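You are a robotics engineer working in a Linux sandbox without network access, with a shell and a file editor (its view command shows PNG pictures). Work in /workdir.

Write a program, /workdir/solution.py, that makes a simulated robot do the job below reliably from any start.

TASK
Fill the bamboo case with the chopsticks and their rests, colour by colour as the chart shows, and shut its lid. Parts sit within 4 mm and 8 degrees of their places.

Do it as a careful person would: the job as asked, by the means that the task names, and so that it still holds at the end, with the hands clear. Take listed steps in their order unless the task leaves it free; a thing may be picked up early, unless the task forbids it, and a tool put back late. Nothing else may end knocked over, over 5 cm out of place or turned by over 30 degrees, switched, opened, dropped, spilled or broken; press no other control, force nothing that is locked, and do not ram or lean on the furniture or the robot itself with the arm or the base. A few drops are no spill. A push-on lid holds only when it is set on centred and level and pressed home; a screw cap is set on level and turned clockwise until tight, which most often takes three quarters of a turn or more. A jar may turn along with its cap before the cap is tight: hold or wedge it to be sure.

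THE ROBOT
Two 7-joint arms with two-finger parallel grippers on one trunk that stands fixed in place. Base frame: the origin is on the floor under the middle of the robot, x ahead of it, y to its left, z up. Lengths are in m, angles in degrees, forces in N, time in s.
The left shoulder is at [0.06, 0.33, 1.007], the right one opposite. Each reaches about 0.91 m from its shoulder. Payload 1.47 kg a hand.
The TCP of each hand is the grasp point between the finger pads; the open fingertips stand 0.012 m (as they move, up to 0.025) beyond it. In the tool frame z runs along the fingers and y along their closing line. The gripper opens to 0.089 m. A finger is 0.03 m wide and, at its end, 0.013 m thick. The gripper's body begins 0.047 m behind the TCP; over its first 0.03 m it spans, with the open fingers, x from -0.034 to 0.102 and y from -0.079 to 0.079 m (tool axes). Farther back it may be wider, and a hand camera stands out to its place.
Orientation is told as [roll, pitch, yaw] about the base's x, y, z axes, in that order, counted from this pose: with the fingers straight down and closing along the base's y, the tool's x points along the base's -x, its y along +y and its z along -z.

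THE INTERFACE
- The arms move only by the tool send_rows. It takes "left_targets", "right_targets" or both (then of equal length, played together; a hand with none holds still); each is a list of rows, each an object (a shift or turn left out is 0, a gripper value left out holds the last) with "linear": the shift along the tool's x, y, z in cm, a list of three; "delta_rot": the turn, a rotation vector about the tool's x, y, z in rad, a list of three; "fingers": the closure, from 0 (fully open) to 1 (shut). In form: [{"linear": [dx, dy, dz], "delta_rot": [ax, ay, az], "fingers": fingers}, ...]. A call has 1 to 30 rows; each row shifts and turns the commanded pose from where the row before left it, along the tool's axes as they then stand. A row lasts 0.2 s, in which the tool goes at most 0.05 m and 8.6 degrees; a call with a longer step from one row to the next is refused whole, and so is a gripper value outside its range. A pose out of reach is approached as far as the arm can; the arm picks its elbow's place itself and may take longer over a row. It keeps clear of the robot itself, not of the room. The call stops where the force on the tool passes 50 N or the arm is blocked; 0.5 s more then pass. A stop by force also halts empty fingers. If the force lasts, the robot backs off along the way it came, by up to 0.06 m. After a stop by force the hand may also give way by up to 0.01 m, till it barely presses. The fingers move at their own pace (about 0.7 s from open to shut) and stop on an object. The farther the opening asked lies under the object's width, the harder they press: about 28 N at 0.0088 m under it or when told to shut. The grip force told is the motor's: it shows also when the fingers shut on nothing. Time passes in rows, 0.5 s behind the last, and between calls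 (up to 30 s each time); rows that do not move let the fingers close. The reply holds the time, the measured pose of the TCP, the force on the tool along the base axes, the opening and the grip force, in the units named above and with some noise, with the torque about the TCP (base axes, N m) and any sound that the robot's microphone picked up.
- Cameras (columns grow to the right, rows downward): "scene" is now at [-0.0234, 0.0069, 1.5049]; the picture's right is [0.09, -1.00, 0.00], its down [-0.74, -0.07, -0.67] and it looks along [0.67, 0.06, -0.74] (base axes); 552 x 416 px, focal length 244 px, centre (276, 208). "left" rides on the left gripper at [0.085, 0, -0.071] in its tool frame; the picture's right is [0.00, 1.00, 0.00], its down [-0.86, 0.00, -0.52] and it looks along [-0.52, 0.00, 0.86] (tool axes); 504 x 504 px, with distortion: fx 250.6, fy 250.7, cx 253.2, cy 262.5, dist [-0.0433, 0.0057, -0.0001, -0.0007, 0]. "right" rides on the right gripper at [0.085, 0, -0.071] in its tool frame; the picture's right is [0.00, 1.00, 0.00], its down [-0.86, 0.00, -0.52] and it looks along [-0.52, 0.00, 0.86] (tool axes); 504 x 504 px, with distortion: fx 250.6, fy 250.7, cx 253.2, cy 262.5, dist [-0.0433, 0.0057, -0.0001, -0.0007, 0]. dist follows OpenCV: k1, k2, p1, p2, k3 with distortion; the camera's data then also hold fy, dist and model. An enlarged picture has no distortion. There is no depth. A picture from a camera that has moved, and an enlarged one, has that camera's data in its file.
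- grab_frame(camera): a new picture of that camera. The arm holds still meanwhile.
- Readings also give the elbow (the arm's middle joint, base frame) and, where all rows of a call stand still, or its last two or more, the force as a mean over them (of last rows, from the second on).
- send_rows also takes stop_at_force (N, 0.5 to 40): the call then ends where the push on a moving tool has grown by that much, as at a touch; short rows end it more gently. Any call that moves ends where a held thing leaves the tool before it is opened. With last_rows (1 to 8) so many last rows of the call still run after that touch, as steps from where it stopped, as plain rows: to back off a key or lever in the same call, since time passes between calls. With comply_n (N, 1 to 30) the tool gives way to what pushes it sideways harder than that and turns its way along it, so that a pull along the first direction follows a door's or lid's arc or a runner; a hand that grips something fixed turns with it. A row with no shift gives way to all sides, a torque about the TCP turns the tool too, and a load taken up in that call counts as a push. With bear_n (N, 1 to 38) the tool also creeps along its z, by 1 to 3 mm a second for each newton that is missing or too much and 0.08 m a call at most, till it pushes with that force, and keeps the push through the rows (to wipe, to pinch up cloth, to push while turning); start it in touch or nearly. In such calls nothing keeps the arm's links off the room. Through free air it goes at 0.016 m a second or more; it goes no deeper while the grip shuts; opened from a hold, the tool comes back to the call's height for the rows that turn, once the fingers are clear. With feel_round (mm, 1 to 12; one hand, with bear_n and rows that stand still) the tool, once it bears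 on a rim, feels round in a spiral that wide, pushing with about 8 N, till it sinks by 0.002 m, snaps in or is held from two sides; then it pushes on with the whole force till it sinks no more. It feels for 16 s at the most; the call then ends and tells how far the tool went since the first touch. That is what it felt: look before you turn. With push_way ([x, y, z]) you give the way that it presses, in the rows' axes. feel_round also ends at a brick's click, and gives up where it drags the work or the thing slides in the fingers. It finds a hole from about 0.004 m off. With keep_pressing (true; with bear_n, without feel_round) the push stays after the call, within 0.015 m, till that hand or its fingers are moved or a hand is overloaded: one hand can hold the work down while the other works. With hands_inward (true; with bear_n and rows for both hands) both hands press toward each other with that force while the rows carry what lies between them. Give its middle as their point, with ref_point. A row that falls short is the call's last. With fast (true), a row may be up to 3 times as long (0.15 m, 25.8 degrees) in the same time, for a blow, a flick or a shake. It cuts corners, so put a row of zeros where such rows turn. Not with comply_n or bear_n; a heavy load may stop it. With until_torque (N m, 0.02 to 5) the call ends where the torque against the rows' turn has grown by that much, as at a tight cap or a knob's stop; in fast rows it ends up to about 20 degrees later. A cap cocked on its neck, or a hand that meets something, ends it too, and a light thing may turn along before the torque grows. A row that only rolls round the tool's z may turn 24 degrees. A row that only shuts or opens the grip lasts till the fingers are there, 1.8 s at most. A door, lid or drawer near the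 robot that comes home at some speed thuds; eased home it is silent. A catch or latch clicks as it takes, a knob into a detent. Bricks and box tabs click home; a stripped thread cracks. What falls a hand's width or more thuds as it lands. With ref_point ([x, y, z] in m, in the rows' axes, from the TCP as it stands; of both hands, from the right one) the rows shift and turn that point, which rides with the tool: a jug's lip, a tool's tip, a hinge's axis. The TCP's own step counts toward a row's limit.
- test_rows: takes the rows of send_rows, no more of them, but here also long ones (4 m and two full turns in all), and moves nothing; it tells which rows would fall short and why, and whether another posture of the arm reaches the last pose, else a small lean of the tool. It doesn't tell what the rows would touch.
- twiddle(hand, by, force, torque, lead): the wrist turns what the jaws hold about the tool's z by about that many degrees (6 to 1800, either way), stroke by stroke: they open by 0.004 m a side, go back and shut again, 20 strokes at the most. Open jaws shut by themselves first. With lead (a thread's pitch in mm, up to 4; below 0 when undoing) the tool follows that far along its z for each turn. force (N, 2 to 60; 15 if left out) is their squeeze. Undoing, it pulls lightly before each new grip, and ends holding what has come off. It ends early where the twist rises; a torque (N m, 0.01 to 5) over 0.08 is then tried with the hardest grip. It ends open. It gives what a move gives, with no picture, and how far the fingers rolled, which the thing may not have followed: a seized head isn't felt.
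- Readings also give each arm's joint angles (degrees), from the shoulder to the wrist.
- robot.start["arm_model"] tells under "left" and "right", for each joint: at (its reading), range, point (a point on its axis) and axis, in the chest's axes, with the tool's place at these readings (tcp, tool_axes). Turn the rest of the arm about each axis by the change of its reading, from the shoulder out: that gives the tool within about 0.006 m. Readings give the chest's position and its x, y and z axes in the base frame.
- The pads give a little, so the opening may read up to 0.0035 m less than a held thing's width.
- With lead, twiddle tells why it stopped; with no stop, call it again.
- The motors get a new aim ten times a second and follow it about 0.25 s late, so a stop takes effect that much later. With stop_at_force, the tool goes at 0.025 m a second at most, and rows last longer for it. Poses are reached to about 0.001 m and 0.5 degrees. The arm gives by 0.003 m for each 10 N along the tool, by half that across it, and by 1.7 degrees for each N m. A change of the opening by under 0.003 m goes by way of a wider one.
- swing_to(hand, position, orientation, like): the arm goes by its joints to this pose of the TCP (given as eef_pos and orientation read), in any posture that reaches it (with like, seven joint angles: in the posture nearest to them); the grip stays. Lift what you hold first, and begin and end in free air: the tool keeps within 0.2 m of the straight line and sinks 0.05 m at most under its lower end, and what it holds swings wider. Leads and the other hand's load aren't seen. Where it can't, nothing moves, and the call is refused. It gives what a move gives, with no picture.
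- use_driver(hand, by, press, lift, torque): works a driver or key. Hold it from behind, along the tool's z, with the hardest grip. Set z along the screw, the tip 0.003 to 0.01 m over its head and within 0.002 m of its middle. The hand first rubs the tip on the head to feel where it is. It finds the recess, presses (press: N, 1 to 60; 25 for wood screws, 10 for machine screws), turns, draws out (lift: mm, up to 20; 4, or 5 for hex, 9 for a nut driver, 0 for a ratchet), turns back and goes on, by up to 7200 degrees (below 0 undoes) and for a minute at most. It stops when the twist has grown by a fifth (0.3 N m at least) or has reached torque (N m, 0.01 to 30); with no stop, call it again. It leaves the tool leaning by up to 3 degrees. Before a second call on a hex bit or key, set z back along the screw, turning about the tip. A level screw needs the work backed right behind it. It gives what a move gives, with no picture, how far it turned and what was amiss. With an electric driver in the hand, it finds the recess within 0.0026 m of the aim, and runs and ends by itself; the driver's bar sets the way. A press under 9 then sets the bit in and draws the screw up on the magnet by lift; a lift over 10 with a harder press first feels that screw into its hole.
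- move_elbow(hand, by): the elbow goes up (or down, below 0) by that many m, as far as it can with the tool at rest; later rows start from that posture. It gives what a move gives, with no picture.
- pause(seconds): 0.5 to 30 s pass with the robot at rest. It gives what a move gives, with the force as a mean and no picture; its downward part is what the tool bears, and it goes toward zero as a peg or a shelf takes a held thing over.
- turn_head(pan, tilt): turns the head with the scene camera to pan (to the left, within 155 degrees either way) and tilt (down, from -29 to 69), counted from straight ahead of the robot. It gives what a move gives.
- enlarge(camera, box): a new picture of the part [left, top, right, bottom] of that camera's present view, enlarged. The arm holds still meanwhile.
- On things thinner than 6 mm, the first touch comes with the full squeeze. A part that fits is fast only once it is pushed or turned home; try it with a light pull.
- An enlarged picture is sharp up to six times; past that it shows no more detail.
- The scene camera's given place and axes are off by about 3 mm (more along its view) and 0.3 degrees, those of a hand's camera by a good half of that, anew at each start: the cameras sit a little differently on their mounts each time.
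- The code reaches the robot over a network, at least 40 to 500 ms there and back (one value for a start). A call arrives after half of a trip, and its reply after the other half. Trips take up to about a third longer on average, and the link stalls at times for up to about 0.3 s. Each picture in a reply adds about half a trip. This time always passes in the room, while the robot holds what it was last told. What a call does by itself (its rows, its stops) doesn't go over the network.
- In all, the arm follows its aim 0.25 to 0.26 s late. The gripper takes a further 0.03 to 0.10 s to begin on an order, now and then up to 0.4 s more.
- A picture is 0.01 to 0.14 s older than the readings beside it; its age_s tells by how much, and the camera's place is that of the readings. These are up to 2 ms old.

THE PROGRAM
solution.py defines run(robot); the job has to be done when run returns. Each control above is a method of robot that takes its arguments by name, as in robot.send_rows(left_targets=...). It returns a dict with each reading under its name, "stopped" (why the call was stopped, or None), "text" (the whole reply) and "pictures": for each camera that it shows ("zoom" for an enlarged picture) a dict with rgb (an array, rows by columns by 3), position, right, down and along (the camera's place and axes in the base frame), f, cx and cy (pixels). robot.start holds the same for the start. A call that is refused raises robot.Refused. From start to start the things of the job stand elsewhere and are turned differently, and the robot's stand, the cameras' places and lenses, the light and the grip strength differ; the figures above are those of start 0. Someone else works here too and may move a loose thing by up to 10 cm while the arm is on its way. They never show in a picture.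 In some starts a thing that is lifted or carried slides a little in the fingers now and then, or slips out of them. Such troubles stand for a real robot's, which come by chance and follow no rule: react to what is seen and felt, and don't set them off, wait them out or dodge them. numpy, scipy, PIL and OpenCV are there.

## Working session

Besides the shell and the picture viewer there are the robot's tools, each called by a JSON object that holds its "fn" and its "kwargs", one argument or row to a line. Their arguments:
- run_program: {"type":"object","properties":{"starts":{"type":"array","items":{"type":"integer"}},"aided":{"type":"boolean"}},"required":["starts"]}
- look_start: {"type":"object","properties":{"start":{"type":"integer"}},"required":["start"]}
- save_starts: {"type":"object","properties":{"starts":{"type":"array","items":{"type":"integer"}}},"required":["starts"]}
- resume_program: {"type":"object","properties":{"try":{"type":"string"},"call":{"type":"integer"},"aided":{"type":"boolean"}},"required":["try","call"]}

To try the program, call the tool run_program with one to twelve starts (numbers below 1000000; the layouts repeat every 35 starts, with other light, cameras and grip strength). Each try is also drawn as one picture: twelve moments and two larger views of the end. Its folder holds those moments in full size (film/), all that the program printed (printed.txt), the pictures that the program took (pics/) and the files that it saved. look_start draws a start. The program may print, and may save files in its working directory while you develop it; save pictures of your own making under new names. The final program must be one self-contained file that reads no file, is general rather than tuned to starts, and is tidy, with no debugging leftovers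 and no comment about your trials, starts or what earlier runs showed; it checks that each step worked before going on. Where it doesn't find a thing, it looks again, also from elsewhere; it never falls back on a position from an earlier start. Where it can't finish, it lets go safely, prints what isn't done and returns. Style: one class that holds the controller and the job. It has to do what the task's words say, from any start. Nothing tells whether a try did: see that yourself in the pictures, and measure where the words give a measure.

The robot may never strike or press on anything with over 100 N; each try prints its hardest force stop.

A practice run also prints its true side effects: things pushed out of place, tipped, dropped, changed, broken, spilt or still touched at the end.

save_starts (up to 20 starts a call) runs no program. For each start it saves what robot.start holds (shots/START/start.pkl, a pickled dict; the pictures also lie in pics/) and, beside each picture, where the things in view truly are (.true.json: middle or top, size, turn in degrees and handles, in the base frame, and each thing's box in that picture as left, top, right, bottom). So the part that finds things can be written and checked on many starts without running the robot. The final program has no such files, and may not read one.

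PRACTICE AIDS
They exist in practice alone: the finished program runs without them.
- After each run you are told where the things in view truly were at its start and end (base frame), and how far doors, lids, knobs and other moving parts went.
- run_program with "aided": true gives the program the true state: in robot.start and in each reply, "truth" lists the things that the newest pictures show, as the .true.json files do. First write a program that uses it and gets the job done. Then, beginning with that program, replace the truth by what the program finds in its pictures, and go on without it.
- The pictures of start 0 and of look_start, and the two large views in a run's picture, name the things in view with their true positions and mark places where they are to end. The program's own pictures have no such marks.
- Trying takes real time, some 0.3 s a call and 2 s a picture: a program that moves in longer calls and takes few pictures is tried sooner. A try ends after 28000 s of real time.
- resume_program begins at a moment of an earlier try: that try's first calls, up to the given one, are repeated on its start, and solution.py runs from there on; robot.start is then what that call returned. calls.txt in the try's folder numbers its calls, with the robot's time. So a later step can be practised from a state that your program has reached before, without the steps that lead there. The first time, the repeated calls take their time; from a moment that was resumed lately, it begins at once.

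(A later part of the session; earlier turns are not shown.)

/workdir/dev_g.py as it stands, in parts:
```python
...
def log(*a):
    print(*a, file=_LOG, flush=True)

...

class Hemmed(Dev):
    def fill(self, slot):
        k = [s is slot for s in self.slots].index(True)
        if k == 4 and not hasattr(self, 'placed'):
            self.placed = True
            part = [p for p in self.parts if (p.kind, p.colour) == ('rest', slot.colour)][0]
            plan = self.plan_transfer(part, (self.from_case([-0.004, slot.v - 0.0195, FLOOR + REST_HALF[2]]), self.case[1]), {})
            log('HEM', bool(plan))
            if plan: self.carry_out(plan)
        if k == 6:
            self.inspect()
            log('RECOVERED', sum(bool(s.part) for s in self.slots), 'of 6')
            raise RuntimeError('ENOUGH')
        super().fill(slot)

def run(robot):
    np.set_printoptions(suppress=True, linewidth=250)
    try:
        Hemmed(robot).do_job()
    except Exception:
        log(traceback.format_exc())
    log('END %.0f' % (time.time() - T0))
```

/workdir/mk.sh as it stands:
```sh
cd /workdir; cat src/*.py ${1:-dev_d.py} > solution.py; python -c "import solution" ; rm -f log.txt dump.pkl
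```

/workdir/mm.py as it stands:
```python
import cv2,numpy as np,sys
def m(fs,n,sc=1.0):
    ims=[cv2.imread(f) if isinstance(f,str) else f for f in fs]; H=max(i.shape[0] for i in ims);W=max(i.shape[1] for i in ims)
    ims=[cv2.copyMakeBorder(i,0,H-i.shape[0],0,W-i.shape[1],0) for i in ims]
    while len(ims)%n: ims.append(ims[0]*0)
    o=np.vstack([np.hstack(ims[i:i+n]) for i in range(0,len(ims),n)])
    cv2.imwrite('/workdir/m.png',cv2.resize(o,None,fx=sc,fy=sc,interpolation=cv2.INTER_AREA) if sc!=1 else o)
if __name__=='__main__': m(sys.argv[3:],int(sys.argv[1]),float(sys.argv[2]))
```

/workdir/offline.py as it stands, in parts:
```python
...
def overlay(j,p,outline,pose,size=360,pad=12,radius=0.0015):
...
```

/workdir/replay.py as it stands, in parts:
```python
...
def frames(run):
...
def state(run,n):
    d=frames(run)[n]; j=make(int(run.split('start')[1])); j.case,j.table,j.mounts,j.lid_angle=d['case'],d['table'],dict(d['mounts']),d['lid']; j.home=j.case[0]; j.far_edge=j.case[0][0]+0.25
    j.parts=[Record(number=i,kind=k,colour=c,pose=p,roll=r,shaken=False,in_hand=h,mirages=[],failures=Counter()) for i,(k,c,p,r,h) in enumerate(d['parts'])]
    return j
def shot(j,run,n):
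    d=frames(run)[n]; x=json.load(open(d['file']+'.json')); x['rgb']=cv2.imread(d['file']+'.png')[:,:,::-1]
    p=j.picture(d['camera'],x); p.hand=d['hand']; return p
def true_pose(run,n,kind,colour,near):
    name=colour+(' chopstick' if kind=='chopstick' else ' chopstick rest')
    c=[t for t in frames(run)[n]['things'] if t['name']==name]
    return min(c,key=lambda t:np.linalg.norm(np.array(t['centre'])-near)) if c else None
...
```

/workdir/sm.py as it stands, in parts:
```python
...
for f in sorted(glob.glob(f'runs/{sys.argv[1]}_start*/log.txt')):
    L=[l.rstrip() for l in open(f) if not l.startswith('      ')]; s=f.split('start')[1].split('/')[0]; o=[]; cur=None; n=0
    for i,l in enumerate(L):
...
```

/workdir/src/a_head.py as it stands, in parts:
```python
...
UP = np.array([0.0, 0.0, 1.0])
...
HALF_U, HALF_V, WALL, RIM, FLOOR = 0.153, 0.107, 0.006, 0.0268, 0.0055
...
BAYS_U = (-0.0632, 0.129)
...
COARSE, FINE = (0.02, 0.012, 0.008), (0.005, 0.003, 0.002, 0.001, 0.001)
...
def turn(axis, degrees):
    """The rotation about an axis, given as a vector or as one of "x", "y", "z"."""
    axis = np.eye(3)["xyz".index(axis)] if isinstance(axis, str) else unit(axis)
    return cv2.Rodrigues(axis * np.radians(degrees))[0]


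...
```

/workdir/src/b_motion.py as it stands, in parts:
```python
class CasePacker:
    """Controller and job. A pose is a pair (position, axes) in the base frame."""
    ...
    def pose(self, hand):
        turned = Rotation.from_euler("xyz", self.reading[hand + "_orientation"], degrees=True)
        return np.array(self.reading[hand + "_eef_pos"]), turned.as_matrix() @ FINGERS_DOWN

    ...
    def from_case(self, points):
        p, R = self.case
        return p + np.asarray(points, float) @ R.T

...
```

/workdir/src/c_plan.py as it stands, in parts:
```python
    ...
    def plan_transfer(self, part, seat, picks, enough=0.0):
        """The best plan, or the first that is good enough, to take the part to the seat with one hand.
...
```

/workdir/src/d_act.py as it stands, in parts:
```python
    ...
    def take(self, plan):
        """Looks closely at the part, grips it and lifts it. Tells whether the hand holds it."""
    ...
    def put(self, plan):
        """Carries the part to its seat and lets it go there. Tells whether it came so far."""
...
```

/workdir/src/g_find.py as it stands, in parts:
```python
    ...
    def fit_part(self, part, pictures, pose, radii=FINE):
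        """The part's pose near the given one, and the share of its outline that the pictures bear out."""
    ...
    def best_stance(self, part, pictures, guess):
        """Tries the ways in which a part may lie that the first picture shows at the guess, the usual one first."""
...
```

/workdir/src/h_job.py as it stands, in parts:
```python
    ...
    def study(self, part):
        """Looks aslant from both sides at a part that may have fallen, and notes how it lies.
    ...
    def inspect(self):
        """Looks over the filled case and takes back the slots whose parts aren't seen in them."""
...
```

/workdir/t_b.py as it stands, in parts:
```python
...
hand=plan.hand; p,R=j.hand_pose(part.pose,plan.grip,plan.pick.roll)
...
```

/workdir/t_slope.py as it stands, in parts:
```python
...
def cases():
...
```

```bash
cd /workdir && cat t_plan.py t_reg.py | head -80; cat t_b.py
```

```text
from offline import *
for s in [int(a) for a in sys.argv[1:]]:
    j=make(s); t0=time.time(); o=[]; last=None
    for slot in j.slots:
        for it in range(4):
            seat=j.seat(slot); seated=[x.part for x in j.slots]
            P=[j.plan_next(p,seat) for p in j.parts if (p.kind,p.colour)==(slot.kind,slot.colour) and not any(p is q for q in seated)]
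            P=[p for p in P if p]
            if not P:
                sh=j.plan_room([p for p in j.parts if (p.kind,p.colour)==(slot.kind,slot.colour) and p not in seated][0],slot)
                if sh is not None: o.append('SLIDE%s'%(sh@j.case[1]*100)[:2].round()); j.place_case((j.case[0]+sh,j.case[1])); continue
                o.append('NONE:%s%s'%(slot.colour,slot.kind[0])); break
            p=max(P,key=lambda p:p.cost+20*(p.seat is not seat)+100*(it>0 and p.part is last)); last=p.part
            old=p.part.pose
            pick=j.hand_pose(old,p.grip,p.pick.roll); p.part.in_hand=pick[1].T@(old[0]-pick[0]),pick[1].T@old[1]@turn('x',p.pick.roll)
            goal=j.backed(j.hand_pose(p.drop.pose,p.grip,p.drop.roll),0,0.03)
            j.held[p.hand]=p.part
            if not j.route(p.hand,j.backed(j.backed(pick,0,0.012),0.04),goal,p.grip.width): o.append('NOROUTE')
            j.held[p.hand]=None
            if not j.route(p.hand,j.parking(p.hand),j.backed(pick,0.05),p.pick.opening): o.append('NOWAY')
            (j.vacated.append(old[0]) if slot.kind=='rest' else j.racked.append(old)) if it==0 else 0
            p.part.pose=p.seat
            o.append('%s%s%.0f'%('' if p.seat is seat else 'via%s'%np.round(j.to_case(p.seat[0])[:2],2),p.hand[0],p.cost)+('+' if p.grip.pose[1][0,2]>0.1 and slot.kind!='rest' else ''))
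            if p.seat is seat: slot.part=p.part; break
    print(s,'%.0fs'%(time.time()-t0),' '.join(o),flush=True)
from replay import *
import re
res={}
for d in sorted(glob.glob(f'runs/{sys.argv[1]}_*')):
    run=d.split('/')[1]; L=[l.rstrip() for l in open(d+'/log.txt')]; ns=[]; lifted=False; cnt=0
    for i,l in enumerate(L):
        m=re.match(r'      #(\d+)',l)
        if m: ns.append(int(m.group(1)))
        if re.match(r'(red|yellow|green|blue|black) ',l): lifted=False
        if l.startswith('    lifted'): lifted=True
        if l.startswith('    examine') and ' chopstick ' in l and 'tilt 0 z [0.754' in l and cnt<16:
            cnt+=1; use=ns[-2:]; j=state(run,use[-1]); P=[shot(j,run,n) for n in use][::-1]; col=l.split()[1]
            q=min([q for q in j.parts if q.kind=='chopstick' and q.colour==col and q.pose],key=lambda q:np.linalg.norm(q.pose[0]-P[0].hand[0][0]))
            t=true_pose(run,use[-1],'chopstick',col,q.pose[0])
            if not t: continue
            for new in (1,0):
                if not new:
                    for p in P: p.like['shaft']=p.like['wood']
                r=j.fit_part(q,P,q.pose,(0.007,)+FINE); p,R=r.pose
                res.setdefault((lifted,new),[]).append(np.r_[1000*(np.array(t['centre'])-p)@R,(t['yaw']-yaw(R)+90)%180-90,np.degrees(R[2,0]),r.share])
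for k,v in sorted(res.items()):
    v=np.array(v); print(k,len(v),'mean',v.mean(0),'std',v.std(0),'max',abs(v).max(0),'minshare',v[:,-1].min())
from offline import *
j=make(2014)
for k,sl in enumerate(j.slots[:10]):
    if sl.kind=='rest' and sl.colour=='green': continue
    c=[p for p in j.loose_parts() if (p.kind,p.colour)==(sl.kind,sl.colour)]
    p=max(c,key=lambda p:p.pose[0][1]); sl.part=p; p.pose=j.seat(sl)
sl=j.slots[10]; part=[p for p in j.loose_parts() if (p.kind,p.colour)==(sl.kind,sl.colour)][0]
plan=j.plan_next(part,j.seat(sl)); print(plan.hand,plan.grip.name,plan.pick,plan.drop.roll,plan.cost)
hand=plan.hand; p,R=j.hand_pose(part.pose,plan.grip,plan.pick.roll)
part.in_hand=R.T@(part.pose[0]-p),R.T@part.pose[1]@turn('x',plan.pick.roll); j.held[hand]=part
start=j.backed(j.backed((p,R),0,0.012),0.04)
q,S=j.hand_pose(plan.drop.pose,plan.grip,plan.drop.roll); goal=q+0.03*UP,S
t0=time.time(); path=j.route(hand,start,goal,plan.grip.width); print(time.time()-t0,len(path))
balls=j.obstacles(without=part)
for pose in [start]+path:
    a=j.posture(hand,pose,0)
    print(np.round(1000*pose[0]),np.round(np.degrees(j.heading(hand,pose)[0])),round(j.heading(hand,pose)[1]),'%.1f'%(1000*j.clearance(hand,pose,plan.grip.width,balls,True)),np.round(1000*a.wrist),np.round(1000*a.elbow))
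print(j.lid_pose(120)[0],j.from_case(j.lid_point(np.array([-HALF_U,HALF_U]),LID_LENGTH,0,120)))
```

```bash
cd /workdir && cat > t_s2.py <<'EOF'
from replay import *
run=[d.split('/')[1] for d in glob.glob('runs/02*_start1115')][0]
j=state(run,117); P=[shot(j,run,n) for n in (117,116)]
part=min([p for p in j.parts if (p.kind,p.colour)==('chopstick','black') and p.pose],key=lambda p:np.linalg.norm(p.pose[0]-P[0].hand[0][0]))
t=true_pose(run,117,'chopstick','black',part.pose[0]); c=np.array(t['centre']); print(t)
old=j.fit_part
def spy(*a):
    r=old(*a); print('%.2f'%r.share,1000*(c-r.pose[0])@r.pose[1],r.pose[1][2,0].round(3)); return r
j.fit_part=spy
r=j.best_stance(part,P,part.pose)
cv2.imwrite('m.png',np.hstack([overlay(j,x,partial(j.part_outline,part),r.pose,500) for x in P]))
EOF
python t_s2.py; python t_b.py | head -3;  python t_plan.py 19 5 8 26 | cut -c1-250
```

```text
{'name': 'black chopstick', 'centre': [0.429, 0.017, 0.758], 'size': [0.225, 0.007, 0.007], 'yaw': -92.0, 'tilt': 16, 'foot_top_z': [0.754, 0.762]}
0.10 [ 1.09  0.53 -2.18] 0.009
left (0, 0.0) namespace(roll=-10, opening=0.01599090909090909, cost=0.25) 21 3.0049827160493825
2.1412525177001953 27
[600. -18. 830.] [10. -0.  0.] 180 7.6 [ 541.  -13. 1081.] [ 264.  184. 1168.]
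19 51s l2 l3 via[-0.   -0.08]l4 l11 l1 l3 l0 l1 l3 l0 l2 l3 l0 l2 l3 l3
5 35s l3 l3 l7 l4 l5 l0 l2 l3 l0 l2 SLIDE[ 0. -4.] l4 via[-0.11 -0.15]l5 l0 l2 l3 l0
8 50s via[ 0.03 -0.07]r4 l2 l4 l7 via[ 0.03 -0.07]r3 l1+ l6 l0 via[ 0.03 -0.07]r3 l1+ l3 r3 via[ 0.03 -0.07]r4 l1+ SLIDE[-0. -4.] l7 l1 via[ 0.03 -0.07]r3 l3 l4 l0
26 21s r4 l3 l7 r2+ l4 l0 r2+ l4 l0 l2+ r4 via[-0.11 -0.22]l7 l0 r4 l3 r0
```

```bash
cd /workdir && ls -d runs/02*_start1115; sed -i 's/\[0\]$/[-1]/;s/glob.glob(.runs\/02\*_start1115.)/sorted(glob.glob("runs\/023_start1115"))/' t_s2.py && python t_s2.py; grep -n -A3 "#116$" runs/023_start1115/log.txt | cut -c1-200
```

```text
runs/023_start1115
{'name': 'black chopstick', 'centre': [0.429, 0.017, 0.758], 'size': [0.225, 0.007, 0.007], 'yaw': -92.0, 'tilt': 16, 'foot_top_z': [0.754, 0.762]}
0.10 [ 1.09  0.53 -2.18] 0.009
545:      #116
546-      #117
547-    case [0.1 0.1 0. ] 0.00 0.91
548-    examine black chopstick 0.64 0.50 0 [ 0.2 -0.2  1.3] [0.  0.1 0.4] TRUE-est [ 0.6  0.4 -0.8] yaw -0.5 tilt 45 z [0.753, 0.763]
```

```bash
cd /workdir && cat > t_lev.py <<'EOF'
import sys
SRC=sys.argv[1]
import offline,glob
if SRC!='src':
    exec(''.join(open(f).read() for f in sorted(glob.glob(f'/workdir/{SRC}/*.py'))),offline.__dict__); offline.CasePacker.err=lambda *a:''
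from t_slope import *
n=bad=low=0
for run,how,colour,ns,z in cases():
    if z[1]-z[0]>0.012 or how!='examine' or not 0.752<z[0]<0.756: continue
    if len(sys.argv)>2 and colour!=sys.argv[2]: continue
    D=frames(run)
    if not all(D[k]['file'] for k in ns): continue
    j=state(run,ns[0]); P=[shot(j,run,k) for k in ns]
    mine=[p for p in j.parts if (p.kind,p.colour)==('chopstick',colour) and p.pose]
    if not mine: continue
    hp,hR=P[0].hand[0] 
    part=min(mine,key=lambda p:min(np.linalg.norm(np.cross(x.hand[0][0]+0.075*x.hand[0][1][:,2]-p.pose[0],p.pose[1][:,0])) for x in P))
    t=true_pose(run,ns[0],'chopstick',colour,part.pose[0])
    if not t or np.linalg.norm(np.array(t['centre'])-part.pose[0])>0.006 or t['foot_top_z']!=z: continue
    r=j.fit_part(part,P,part.pose,(0.007,)+FINE); first=r.share
    if r.share<0.75: low+=1; r=max(r,j.best_stance(part,P,part.pose),key=lambda r:r.share)
    q,S=r.pose; e=1000*(np.array(t['centre'])-q)@S; n+=1
    if abs(e[0])>4 or abs(e[1])>2 or abs(e[2])+112*abs(S[2,0])>5.5: bad+=1; print(run,colour,ns,'%.2f %.2f'%(first,r.share),np.round(e,1),'%.3f'%S[2,0])
print(SRC,n,'cases',low,'low',bad,'bad')
EOF
(python t_lev.py src_027 > o1.txt &  python t_lev.py src > o2.txt; wait); cat o1.txt o2.txt
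```

```text
023_start1115 black [117, 116] 0.67 0.77 [ 5.7  0.4 -5. ] 0.051
src_027 417 cases 3 low 1 bad
023_start1115 black [117, 116] 0.67 0.77 [ 5.7  0.4 -5. ] 0.051
src 417 cases 3 low 1 bad
```

```bash
cd /workdir && python - <<'EOF'
s=open('dev_g.py').read()
i=s.index('class Hemmed'); k=s.index('def run(robot)')
s=s[:i]+'''class Hemmed(Dev):
    def fill(self, slot):
        k = [s is slot for s in self.slots].index(True)
        if k == 0 and not hasattr(self, 'placed'):
            self.placed = True
            rng = np.random.default_rng(int(1e6 * self.case[0][0]) % 100000)
            for n, bay in ((2, 1), (5, 0)):
                part = [p for p in self.parts if (p.kind, p.colour) == ('rest', self.slots[n].colour)][0]
                a = rng.uniform(-18, 18)
                plan = self.plan_transfer(part, (self.from_case([BAYS_U[bay], rng.uniform(-0.055, -0.03), RIM + 0.004]), self.case[1] @ turn('z', 90 + a)), {})
                log('HEM', bool(plan), a)
                if plan and self.take(plan):
                    self.put(plan)
                    part.shaken = True
                    part.pose = part.pose[0] - 0.016 * UP, part.pose[1]
                    self.study(part)
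        if k == 6:
            self.inspect()
            log('RECOVERED', sum(bool(s.part) for s in self.slots), 'of 6')
            raise RuntimeError('ENOUGH')
        super().fill(slot)

'''+s[k:]
open('dev_h.py','w').write(s)
EOF
sh mk.sh dev_h.py
```

```text
(no output)
```

{"fn": "run_program", "kwargs": {
  "starts": [2015,2017,2018,2020],
  "aided": true
}}

```text
start 2015: the program ran to its end; ended at 610 s after 395 calls; force stops 0; side effects: none; picture: runs/029_start2015/film.png
truly, at the start (base frame, m): bamboo case middle [0.552, 0.069, 0.753], turned -88.0 degrees; red chopstick rest middle [0.398, -0.112, 0.748], turned 33.0 degrees; red chopstick middle [0.6, 0.383, 0.758], turned 0.0 degrees; red chopstick middle [0.6, -0.185, 0.758], turned 180.0 degrees; yellow chopstick rest middle [0.415, 0.437, 0.748], turned -41.0 degrees; yellow chopstick middle [0.6, 0.327, 0.758], turned 0.0 degrees; yellow chopstick middle [0.6, -0.241, 0.758], turned 180.0 degrees; green chopstick rest middle [0.401, -0.187, 0.748], turned 82.0 degrees; green chopstick middle [0.6, 0.411, 0.758], turned 0.0 degrees; green chopstick middle [0.6, -0.213, 0.758], turned 180.0 degrees; blue chopstick rest middle [0.387, 0.186, 0.748], turned 6.0 degrees; blue chopstick middle [0.6, 0.299, 0.758], turned 0.0 degrees; blue chopstick middle [0.6, -0.157, 0.758], turned 180.0 degrees; black chopstick rest middle [0.451, -0.2, 0.748], turned -72.0 degrees; black chopstick middle [0.6, 0.355, 0.758], turned 0.0 degrees; black chopstick middle [0.6, -0.129, 0.758], turned 180.0 degrees
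truly, at the end (base frame, m): bamboo case middle [0.553, 0.069, 0.753], turned -88.0 degrees; red chopstick rest middle [0.626, 0.187, 0.753], turned -89.0 degrees; red chopstick middle [0.638, 0.037, 0.758], turned -88.0 degrees; red chopstick middle [0.622, 0.037, 0.758], turned -88.0 degrees; yellow chopstick rest middle [0.587, 0.188, 0.753], turned 92.0 degrees; yellow chopstick middle [0.6, 0.036, 0.758], turned -88.0 degrees; yellow chopstick middle [0.584, 0.036, 0.758], turned -88.0 degrees; green chopstick rest middle [0.401, -0.187, 0.748], turned 82.0 degrees; green chopstick middle [0.6, 0.411, 0.758], turned 0.0 degrees; green chopstick middle [0.6, -0.213, 0.758], turned 180.0 degrees; blue chopstick rest middle [0.387, 0.186, 0.748], turned 6.0 degrees; blue chopstick middle [0.6, 0.299, 0.758], turned 0.0 degrees; blue chopstick middle [0.6, -0.157, 0.758], turned 180.0 degrees; black chopstick rest middle [0.451, -0.2, 0.748], turned -72.0 degrees; black chopstick middle [0.6, 0.355, 0.758], turned 0.0 degrees; black chopstick middle [0.6, -0.129, 0.758], turned 180.0 degrees
Not done: ENOUGH. 6 of 15 parts are packed and the lid isn't shut.

start 2017: the program ran to its end; ended at 571 s after 387 calls; force stops 0; side effects: none; picture: runs/029_start2017/film.png
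truly, at the start (base frame, m): bamboo case middle [0.6, 0.244, 0.753], turned -80.0 degrees; red chopstick rest middle [0.474, 0.021, 0.748], turned 46.0 degrees; red chopstick middle [0.65, 0.533, 0.758], turned 0.0 degrees; red chopstick middle [0.65, -0.035, 0.758], turned 180.0 degrees; yellow chopstick rest middle [0.501, 0.458, 0.748], turned 121.0 degrees; yellow chopstick middle [0.65, 0.477, 0.758], turned 0.0 degrees; yellow chopstick middle [0.65, -0.091, 0.758], turned 180.0 degrees; green chopstick rest middle [0.485, -0.12, 0.748], turned 99.0 degrees; green chopstick middle [0.65, 0.561, 0.758], turned 0.0 degrees; green chopstick middle [0.65, -0.063, 0.758], turned 180.0 degrees; blue chopstick rest middle [0.44, 0.493, 0.748], turned 137.0 degrees; blue chopstick middle [0.65, 0.449, 0.758], turned 0.0 degrees; blue chopstick middle [0.65, -0.007, 0.758], turned 180.0 degrees; black chopstick rest middle [0.456, -0.056, 0.748], turned -157.0 degrees; black chopstick middle [0.65, 0.505, 0.758], turned 0.0 degrees; black chopstick middle [0.65, 0.021, 0.758], turned 180.0 degrees
truly, at the end (base frame, m): bamboo case middle [0.6, 0.244, 0.753], turned -80.0 degrees; red chopstick rest middle [0.655, 0.374, 0.753], turned 100.0 degrees; red chopstick middle [0.674, 0.223, 0.758], turned -80.0 degrees; red chopstick middle [0.689, 0.226, 0.758], turned -80.0 degrees; yellow chopstick rest middle [0.618, 0.366, 0.753], turned -80.0 degrees; yellow chopstick middle [0.636, 0.217, 0.758], turned -80.0 degrees; yellow chopstick middle [0.651, 0.219, 0.758], turned -80.0 degrees; green chopstick rest middle [0.485, -0.12, 0.748], turned 99.0 degrees; green chopstick middle [0.65, 0.561, 0.758], turned 0.0 degrees; green chopstick middle [0.65, -0.063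, 0.758], turned 180.0 degrees; blue chopstick rest middle [0.44, 0.493, 0.748], turned 137.0 degrees; blue chopstick middle [0.65, 0.449, 0.758], turned 0.0 degrees; blue chopstick middle [0.65, -0.007, 0.758], turned 180.0 degrees; black chopstick rest middle [0.456, -0.056, 0.748], turned -157.0 degrees; black chopstick middle [0.65, 0.505, 0.758], turned 0.0 degrees; black chopstick middle [0.65, 0.021, 0.758], turned 180.0 degrees
Not done: ENOUGH. 6 of 15 parts are packed and the lid isn't shut.

start 2018: the program ran to its end; ended at 613 s after 391 calls; force stops 0; side effects: none; picture: runs/029_start2018/film.png
truly, at the start (base frame, m): bamboo case middle [0.574, 0.158, 0.753], turned -88.0 degrees; red chopstick rest middle [0.45, -0.025, 0.748], turned 8.0 degrees; red chopstick middle [0.65, 0.433, 0.758], turned 0.0 degrees; red chopstick middle [0.65, -0.135, 0.758], turned 180.0 degrees; yellow chopstick rest middle [0.462, 0.425, 0.748], turned -91.0 degrees; yellow chopstick middle [0.65, 0.377, 0.758], turned 0.0 degrees; yellow chopstick middle [0.65, -0.191, 0.758], turned 180.0 degrees; green chopstick rest middle [0.48, -0.217, 0.748], turned 1.0 degrees; green chopstick middle [0.65, 0.461, 0.758], turned 0.0 degrees; green chopstick middle [0.65, -0.163, 0.758], turned 180.0 degrees; blue chopstick rest middle [0.468, 0.353, 0.748], turned -47.0 degrees; blue chopstick middle [0.65, 0.349, 0.758], turned 0.0 degrees; blue chopstick middle [0.65, -0.107, 0.758], turned 180.0 degrees; black chopstick rest middle [0.471, -0.145, 0.748], turned -21.0 degrees; black chopstick middle [0.65, 0.405, 0.758], turned 0.0 degrees; black chopstick middle [0.65, -0.079, 0.758], turned 180.0 degrees
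truly, at the end (base frame, m): bamboo case middle [0.575, 0.158, 0.753], turned -88.0 degrees; red chopstick rest middle [0.648, 0.277, 0.753], turned -89.0 degrees; red chopstick middle [0.659, 0.126, 0.758], turned -88.0 degrees; red chopstick middle [0.643, 0.125, 0.758], turned -89.0 degrees; yellow chopstick rest middle [0.609, 0.274, 0.753], turned -88.0 degrees; yellow chopstick middle [0.605, 0.125, 0.758], turned -88.0 degrees; yellow chopstick middle [0.622, 0.125, 0.758], turned -89.0 degrees; green chopstick rest middle [0.48, -0.217, 0.748], turned 1.0 degrees; green chopstick middle [0.65, 0.461, 0.758], turned 0.0 degrees; green chopstick middle [0.65, -0.163, 0.758], turned 180.0 degrees; blue chopstick rest middle [0.468, 0.353, 0.748], turned -47.0 degrees; blue chopstick middle [0.65, 0.349, 0.758], turned 0.0 degrees; blue chopstick middle [0.65, -0.107, 0.758], turned 180.0 degrees; black chopstick rest middle [0.471, -0.145, 0.748], turned -21.0 degrees; black chopstick middle [0.65, 0.405, 0.758], turned 0.0 degrees; black chopstick middle [0.65, -0.079, 0.758], turned 180.0 degrees
Not done: ENOUGH. 6 of 15 parts are packed and the lid isn't shut.

start 2020: the program ran to its end; ended at 566 s after 388 calls; force stops 0; side effects: none; picture: runs/029_start2020/film.png
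truly, at the start (base frame, m): bamboo case middle [0.638, 0.213, 0.753], turned -96.0 degrees; red chopstick rest middle [0.533, -0.048, 0.748], turned -93.0 degrees; red chopstick middle [0.7, 0.483, 0.758], turned 0.0 degrees; red chopstick middle [0.7, -0.085, 0.758], turned 180.0 degrees; yellow chopstick rest middle [0.504, 0.474, 0.748], turned -7.0 degrees; yellow chopstick middle [0.7, 0.427, 0.758], turned 0.0 degrees; yellow chopstick middle [0.7, -0.141, 0.758], turned 180.0 degrees; green chopstick rest middle [0.507, -0.125, 0.748], turned -87.0 degrees; green chopstick middle [0.7, 0.511, 0.758], turned 0.0 degrees; green chopstick middle [0.7, -0.113, 0.758], turned 180.0 degrees; blue chopstick rest middle [0.48, 0.319, 0.748], turned 135.0 degrees; blue chopstick middle [0.7, 0.399, 0.758], turned 0.0 degrees; blue chopstick middle [0.7, -0.057, 0.758], turned 180.0 degrees; black chopstick rest middle [0.474, 0.057, 0.748], turned -113.0 degrees; black chopstick middle [0.7, 0.455, 0.758], turned 0.0 degrees; black chopstick middle [0.7, -0.029, 0.758], turned 180.0 degrees
truly, at the end (base frame, m): bamboo case middle [0.639, 0.213, 0.753], turned -95.0 degrees; red chopstick rest middle [0.725, 0.322, 0.753], turned -95.0 degrees; red chopstick middle [0.704, 0.174, 0.758], turned -95.0 degrees; red chopstick middle [0.718, 0.171, 0.758], turned -95.0 degrees; yellow chopstick rest middle [0.688, 0.325, 0.753], turned 85.0 degrees; yellow chopstick middle [0.665, 0.176, 0.758], turned -95.0 degrees; yellow chopstick middle [0.681, 0.175, 0.758], turned -95.0 degrees; green chopstick rest middle [0.507, -0.125, 0.748], turned -87.0 degrees; green chopstick middle [0.7, 0.511, 0.758], turned 0.0 degrees; green chopstick middle [0.7, -0.113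, 0.758], turned 180.0 degrees; blue chopstick rest middle [0.48, 0.319, 0.748], turned 135.0 degrees; blue chopstick middle [0.7, 0.399, 0.758], turned 0.0 degrees; blue chopstick middle [0.7, -0.057, 0.758], turned 180.0 degrees; black chopstick rest middle [0.474, 0.057, 0.748], turned -113.0 degrees; black chopstick middle [0.7, 0.455, 0.758], turned 0.0 degrees; black chopstick middle [0.7, -0.029, 0.758], turned 180.0 degrees
Not done: ENOUGH. 6 of 15 parts are packed and the lid isn't shut.
```

```bash
cd /workdir; python sm.py 029; grep -v "^      \|swung\|    case\|inspect\|known" runs/029_start2015/log.txt | cut -c1-190 | sed -n 5,75p
```

```text
chart ['red', 'yellow', 'green', 'blue', 'black'] 0.8445949457549675 0.4843885278977866
calibrated [0.94 0.96 0.91 1.   0.92 0.92 0.99 1.   0.98] [553.1  68.9 739.6] {'scene': array([ 0.3,  1.1,  3.8, -0.5, -2.5, -3.2]), 'left': array([-1.6,  0. , -0.2,  0.9,  2.6, -1.1]), 'rig
    lid 120.0 0.96
  CLOSER
HEM True 1.0111119327412474
    examine red rest 0.88 1.00 0 [ 1.   1.1 -1.4] [0.  0.  0.8] TRUE-est [-0.5  0.5  0.1] yaw -1.4 tilt 0 z [0.74, 0.757]
    creep [-1.2  0.7  0.3] [0.0, -0.7, 0.4] False
    gripped 0.0163 of 0.0160 [-0.7, 0.0, -0.5]
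    lifted 0.0163 [0.5, 0.7, 0.3]
    creep [-0.2  1.2  0.4] [-0.4, -0.3, 0.7] False
  CLOSER
    ROLL red 0 tilt 0 [1.52 1.16 1.04 1.14] [ 0.7  -0.71] True TRUE-est [-0.5  0.3 -0.8] yaw -0.9 tilt 0 z [0.745, 0.762]
HEM True 12.051914425155985
    examine yellow rest 1.00 1.00 0 [0.8 0.5 0.9] [-0.   0.   0.3] TRUE-est [-0.7 -0.4 -0.4] yaw -0.3 tilt 0 z [0.74, 0.757]
    creep [-0.8  0.5  0.1] [-0.3, 0.7, -0.2] False
    gripped 0.0159 of 0.0160 [0.3, 0.6, 0.3]
    lifted 0.0159 [-0.6, -0.7, 0.6]
    creep [-0.1 -0.1  1.1] [0.2, 0.1, -0.4] False
  CLOSER
    ROLL yellow 0 tilt 0 [1.52 1.15 1.06 1.1 ] [ 0.69 -0.69] True TRUE-est [-0.6  0.4 -1.2] yaw -0.0 tilt 0 z [0.745, 0.762]
red chopstick 0.084 left cost 1.3 (180, 0.0) pitch 0 rolls 0 14 direct clock 236.8 290 droop -0.001
    examine red chopstick 0.98 1.00 0 [ 0.6 -0.3  0.2] [ 0.   0.2 -0. ] TRUE-est [-0.3  0.3 -0.1] yaw -0.2 tilt 0 z [0.754, 0.761]
    creep [0.3 0.8 0.3] [1.3, 0.1, 0.0] False
    gripped 0.0059 of 0.0060 [0.6, -0.1, -0.4]
    lifted 0.0059 [-0.5, 0.2, -1.2]
    creep [0.5 0.2 0.6] [-0.1, -0.6, -0.8] False
    lowered [ 1.4 -0.   0.5] [-0.1, 0.9, 1.4] False
    examine red chopstick 1.00 1.00 0 [0.  0.8 1.4] [-0.   0.4  0. ] TRUE-est [ 0.5 -0.6 -1. ] yaw -0.1 tilt 13 z [0.754, 0.762]
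  SEATED
red chopstick 0.068 right cost 3.0 (0, 0.0) pitch 0 rolls 0 21 direct clock 275.3 336 droop 0.005
    examine red chopstick 1.00 1.00 0 [-0.3 -0.2 -0.7] [ 0.  -0.4  0.1] TRUE-est [ 0.9 -0.5  0.5] yaw -0.2 tilt 0 z [0.754, 0.761]
    creep [1.  0.3 1.5] [0.0, -1.0, -0.4] False
    gripped 0.0061 of 0.0060 [0.8, -0.2, 1.0]
    lifted 0.0061 [-0.7, 0.0, 0.9]
    creep [-0.4 -0.4  0.2] [-0.9, 0.3, -0.4] False
    lowered [ 0.7 -0.7  0.1] [0.3, 0.4, 0.8] False
    examine red chopstick 0.98 0.96 0 [-0.1 -0.4  1.1] [-0.  -0.1  0.2] TRUE-est [-0.1 -0.3 -0.7] yaw 0.0 tilt 37 z [0.753, 0.763]
  SEATED
  CLOSER
    ROLL red 0 tilt 0 [1.52 1.15 1.02 1.19] [-0.71  0.71] True TRUE-est [ 0.6 -0.5 -1. ] yaw -0.6 tilt 0 z [0.745, 0.762]
red rest 0.076 left cost 5.5 ends pitch -0 rolls 0 0 STOPOVER clock 337.2 397 droop 0.001
    examine red rest 1.00 1.00 0 [ 0.1 -1.5 -1.2] [ 0.  -0.  -0.1] TRUE-est [0.5 1.1 0.2] yaw -0.5 tilt 0 z [0.745, 0.762]
    creep [ 0.2 -0.2 -0.6] [-0.5, 1.1, -0.4] False
    gripped 0.0442 of 0.0442 [-0.2, -0.8, -1.6]
    lifted 0.0442 [-0.5, 0.1, 0.4]
    creep [-0.1  0.1  0. ] [0.1, 0.3, -0.1] False
    examine red rest 0.97 1.00 0 [-0.7  0.5 -0.4] [0.  0.  0.2] TRUE-est [1.3 0.4 0.5] yaw 0.5 tilt 0 z [0.74, 0.757]
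red rest 0.076 left cost 6.8 (180, 0.0) pitch 0 rolls 0 8 direct clock 372.4 432 droop 0.007
    examine red rest 0.99 0.97 0 [-0.1  0.7  0.3] [ 0.  -0.   0.4] TRUE-est [ 1.4 -0.3  0.3] yaw 0.1 tilt 0 z [0.74, 0.757]
    creep [ 0.6  0.2 -0.1] [0.1, -0.5, -1.0] False
    gripped 0.0159 of 0.0160 [0.3, -0.5, 0.0]
    lifted 0.0159 [-0.9, -0.2, -0.5]
    creep [0.6 0.  1.9] [-0.3, 0.8, 0.0] True
    examine red rest 1.00 1.00 0 [ 0.3  1.5 -0.9] [-0.  -0.  -0.6] TRUE-est [ 1.2 -1.   0.3] yaw -0.6 tilt 0 z [0.745, 0.762]
  SEATED
yellow chopstick 0.046 left cost 0.5 (180, 0.0) pitch 0 rolls 0 0 direct clock 412.4 470 droop 0.001
    examine yellow chopstick 0.97 1.00 0 [0.6 0.1 0.6] [-0.   0.2 -0. ] TRUE-est [-0.2 -0.  -0.9] yaw -0.3 tilt 0 z [0.754, 0.761]
    creep [ 0.3 -0.1 -0.3] [-0.8, 0.1, 0.4] False
    gripped 0.0058 of 0.0060 [0.0, 0.6, -0.8]
    lifted 0.0058 [-0.1, 0.0, 0.1]
    creep [0.7 0.9 1.1] [-0.4, -0.1, 0.5] False
    lowered [ 1.5 -0.2  0.2] [-2.7, 1.0, 4.4] False
    examine yellow chopstick 1.00 1.00 0 [-0.4  0.8  0. ] [ 0.  -0.1  0.4] TRUE-est [ 0.9 -1.   0.4] yaw -0.0 tilt 0 z [0.754, 0.761]
  SEATED
yellow chopstick 0.030 right cost 3.2 (0, 0.0) pitch 0 rolls 0 21 direct clock 447.0 512 droop 0.014
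    examine yellow chopstick 0.98 1.00 0 [0.2 0.1 0.6] [-0.   0.6 -0. ] TRUE-est [ 0.9 -0.4 -0.1] yaw -0.3 tilt 0 z [0.754, 0.761]
    creep [ 0.9  1.2 -0.1] [-0.3, 0.1, 0.3] False
    gripped 0.0061 of 0.0060 [0.4, 0.0, 0.5]
    lifted 0.0061 [1.2, -0.2, -0.5]
    creep [-0.1  0.3  0.6] [0.4, -0.4, 0.3] False
    lowered [0.8 0.1 0.6] [-0.7, 0.1, -0.5] FalseTraceback (most recent call last):
  File "/workdir/sm.py", line 14, in <module>
    if n==-3: o.append('feel:'+cur)
                       ~~~~~~~^~~~
TypeError: can only concatenate str (not "NoneType") to str
```

```bash
cd /workdir && sed -i "s/cur=None; n=0/cur='-'; n=0/" sm.py && python sm.py 029; grep -h "ends\|HEM" runs/029_start*/log.txt | cut -c1-120; sh mk.sh; cp -r src src_029
```

```text
2015 END 720 CLOSER*2 ROLL feel:- CLOSER ROLL CLOSER ROLL again:redr/stop CLOSER ROLL again:yellowr/stop RECOVERED Traceback TROUBLE NOT DONE
2017 END 666 CLOSER*2 ROLL feel:- CLOSER ROLL CLOSER ROLL again:redr/stop CLOSER ROLL again:yellowr/stop RECOVERED Traceback TROUBLE NOT DONE
2018 END 690 CLOSER ROLL feel:- CLOSER ROLL CLOSER ROLL again:redr/stop feel:redr0.076 CLOSER ROLL again:yellowr/stop RECOVERED Traceback TROUBLE NOT DONE
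2020 END 663 CLOSER*2 ROLL feel:- CLOSER ROLL CLOSER ROLL again:redr/stop CLOSER ROLL again:yellowr/stop RECOVERED Traceback TROUBLE NOT DONE
HEM True 1.0111119327412474
HEM True 12.051914425155985
red rest 0.076 left cost 5.5 ends pitch -0 rolls 0 0 STOPOVER clock 337.2 397 droop 0.001
yellow rest 0.038 left cost 5.3 ends pitch -0 rolls 0 0 STOPOVER clock 515.1 595 droop -0.003
HEM True 9.014436106383457
HEM True 2.53428172253777
red rest 0.076 left cost 5.5 ends pitch -0 rolls 0 0 STOPOVER clock 315.8 371 droop -0.003
yellow rest 0.038 left cost 5.3 ends pitch -0 rolls 0 0 STOPOVER clock 478.1 541 droop -0.000
HEM True 16.231198522469974
HEM True 5.67487947922379
red rest 0.076 left cost 5.5 ends pitch 0 rolls 0 0 STOPOVER clock 329.8 374 droop 0.002
yellow rest 0.038 left cost 5.3 ends pitch -0 rolls 0 0 STOPOVER clock 517.5 567 droop 0.002
HEM True -16.41714557617837
HEM True -12.343374085735451
red rest 0.076 left cost 5.5 ends pitch 0 rolls 0 0 STOPOVER clock 282.7 348 droop 0.002
yellow rest 0.038 left cost 5.3 ends pitch -0 rolls 0 0 STOPOVER clock 460.9 525 droop 0.000
```

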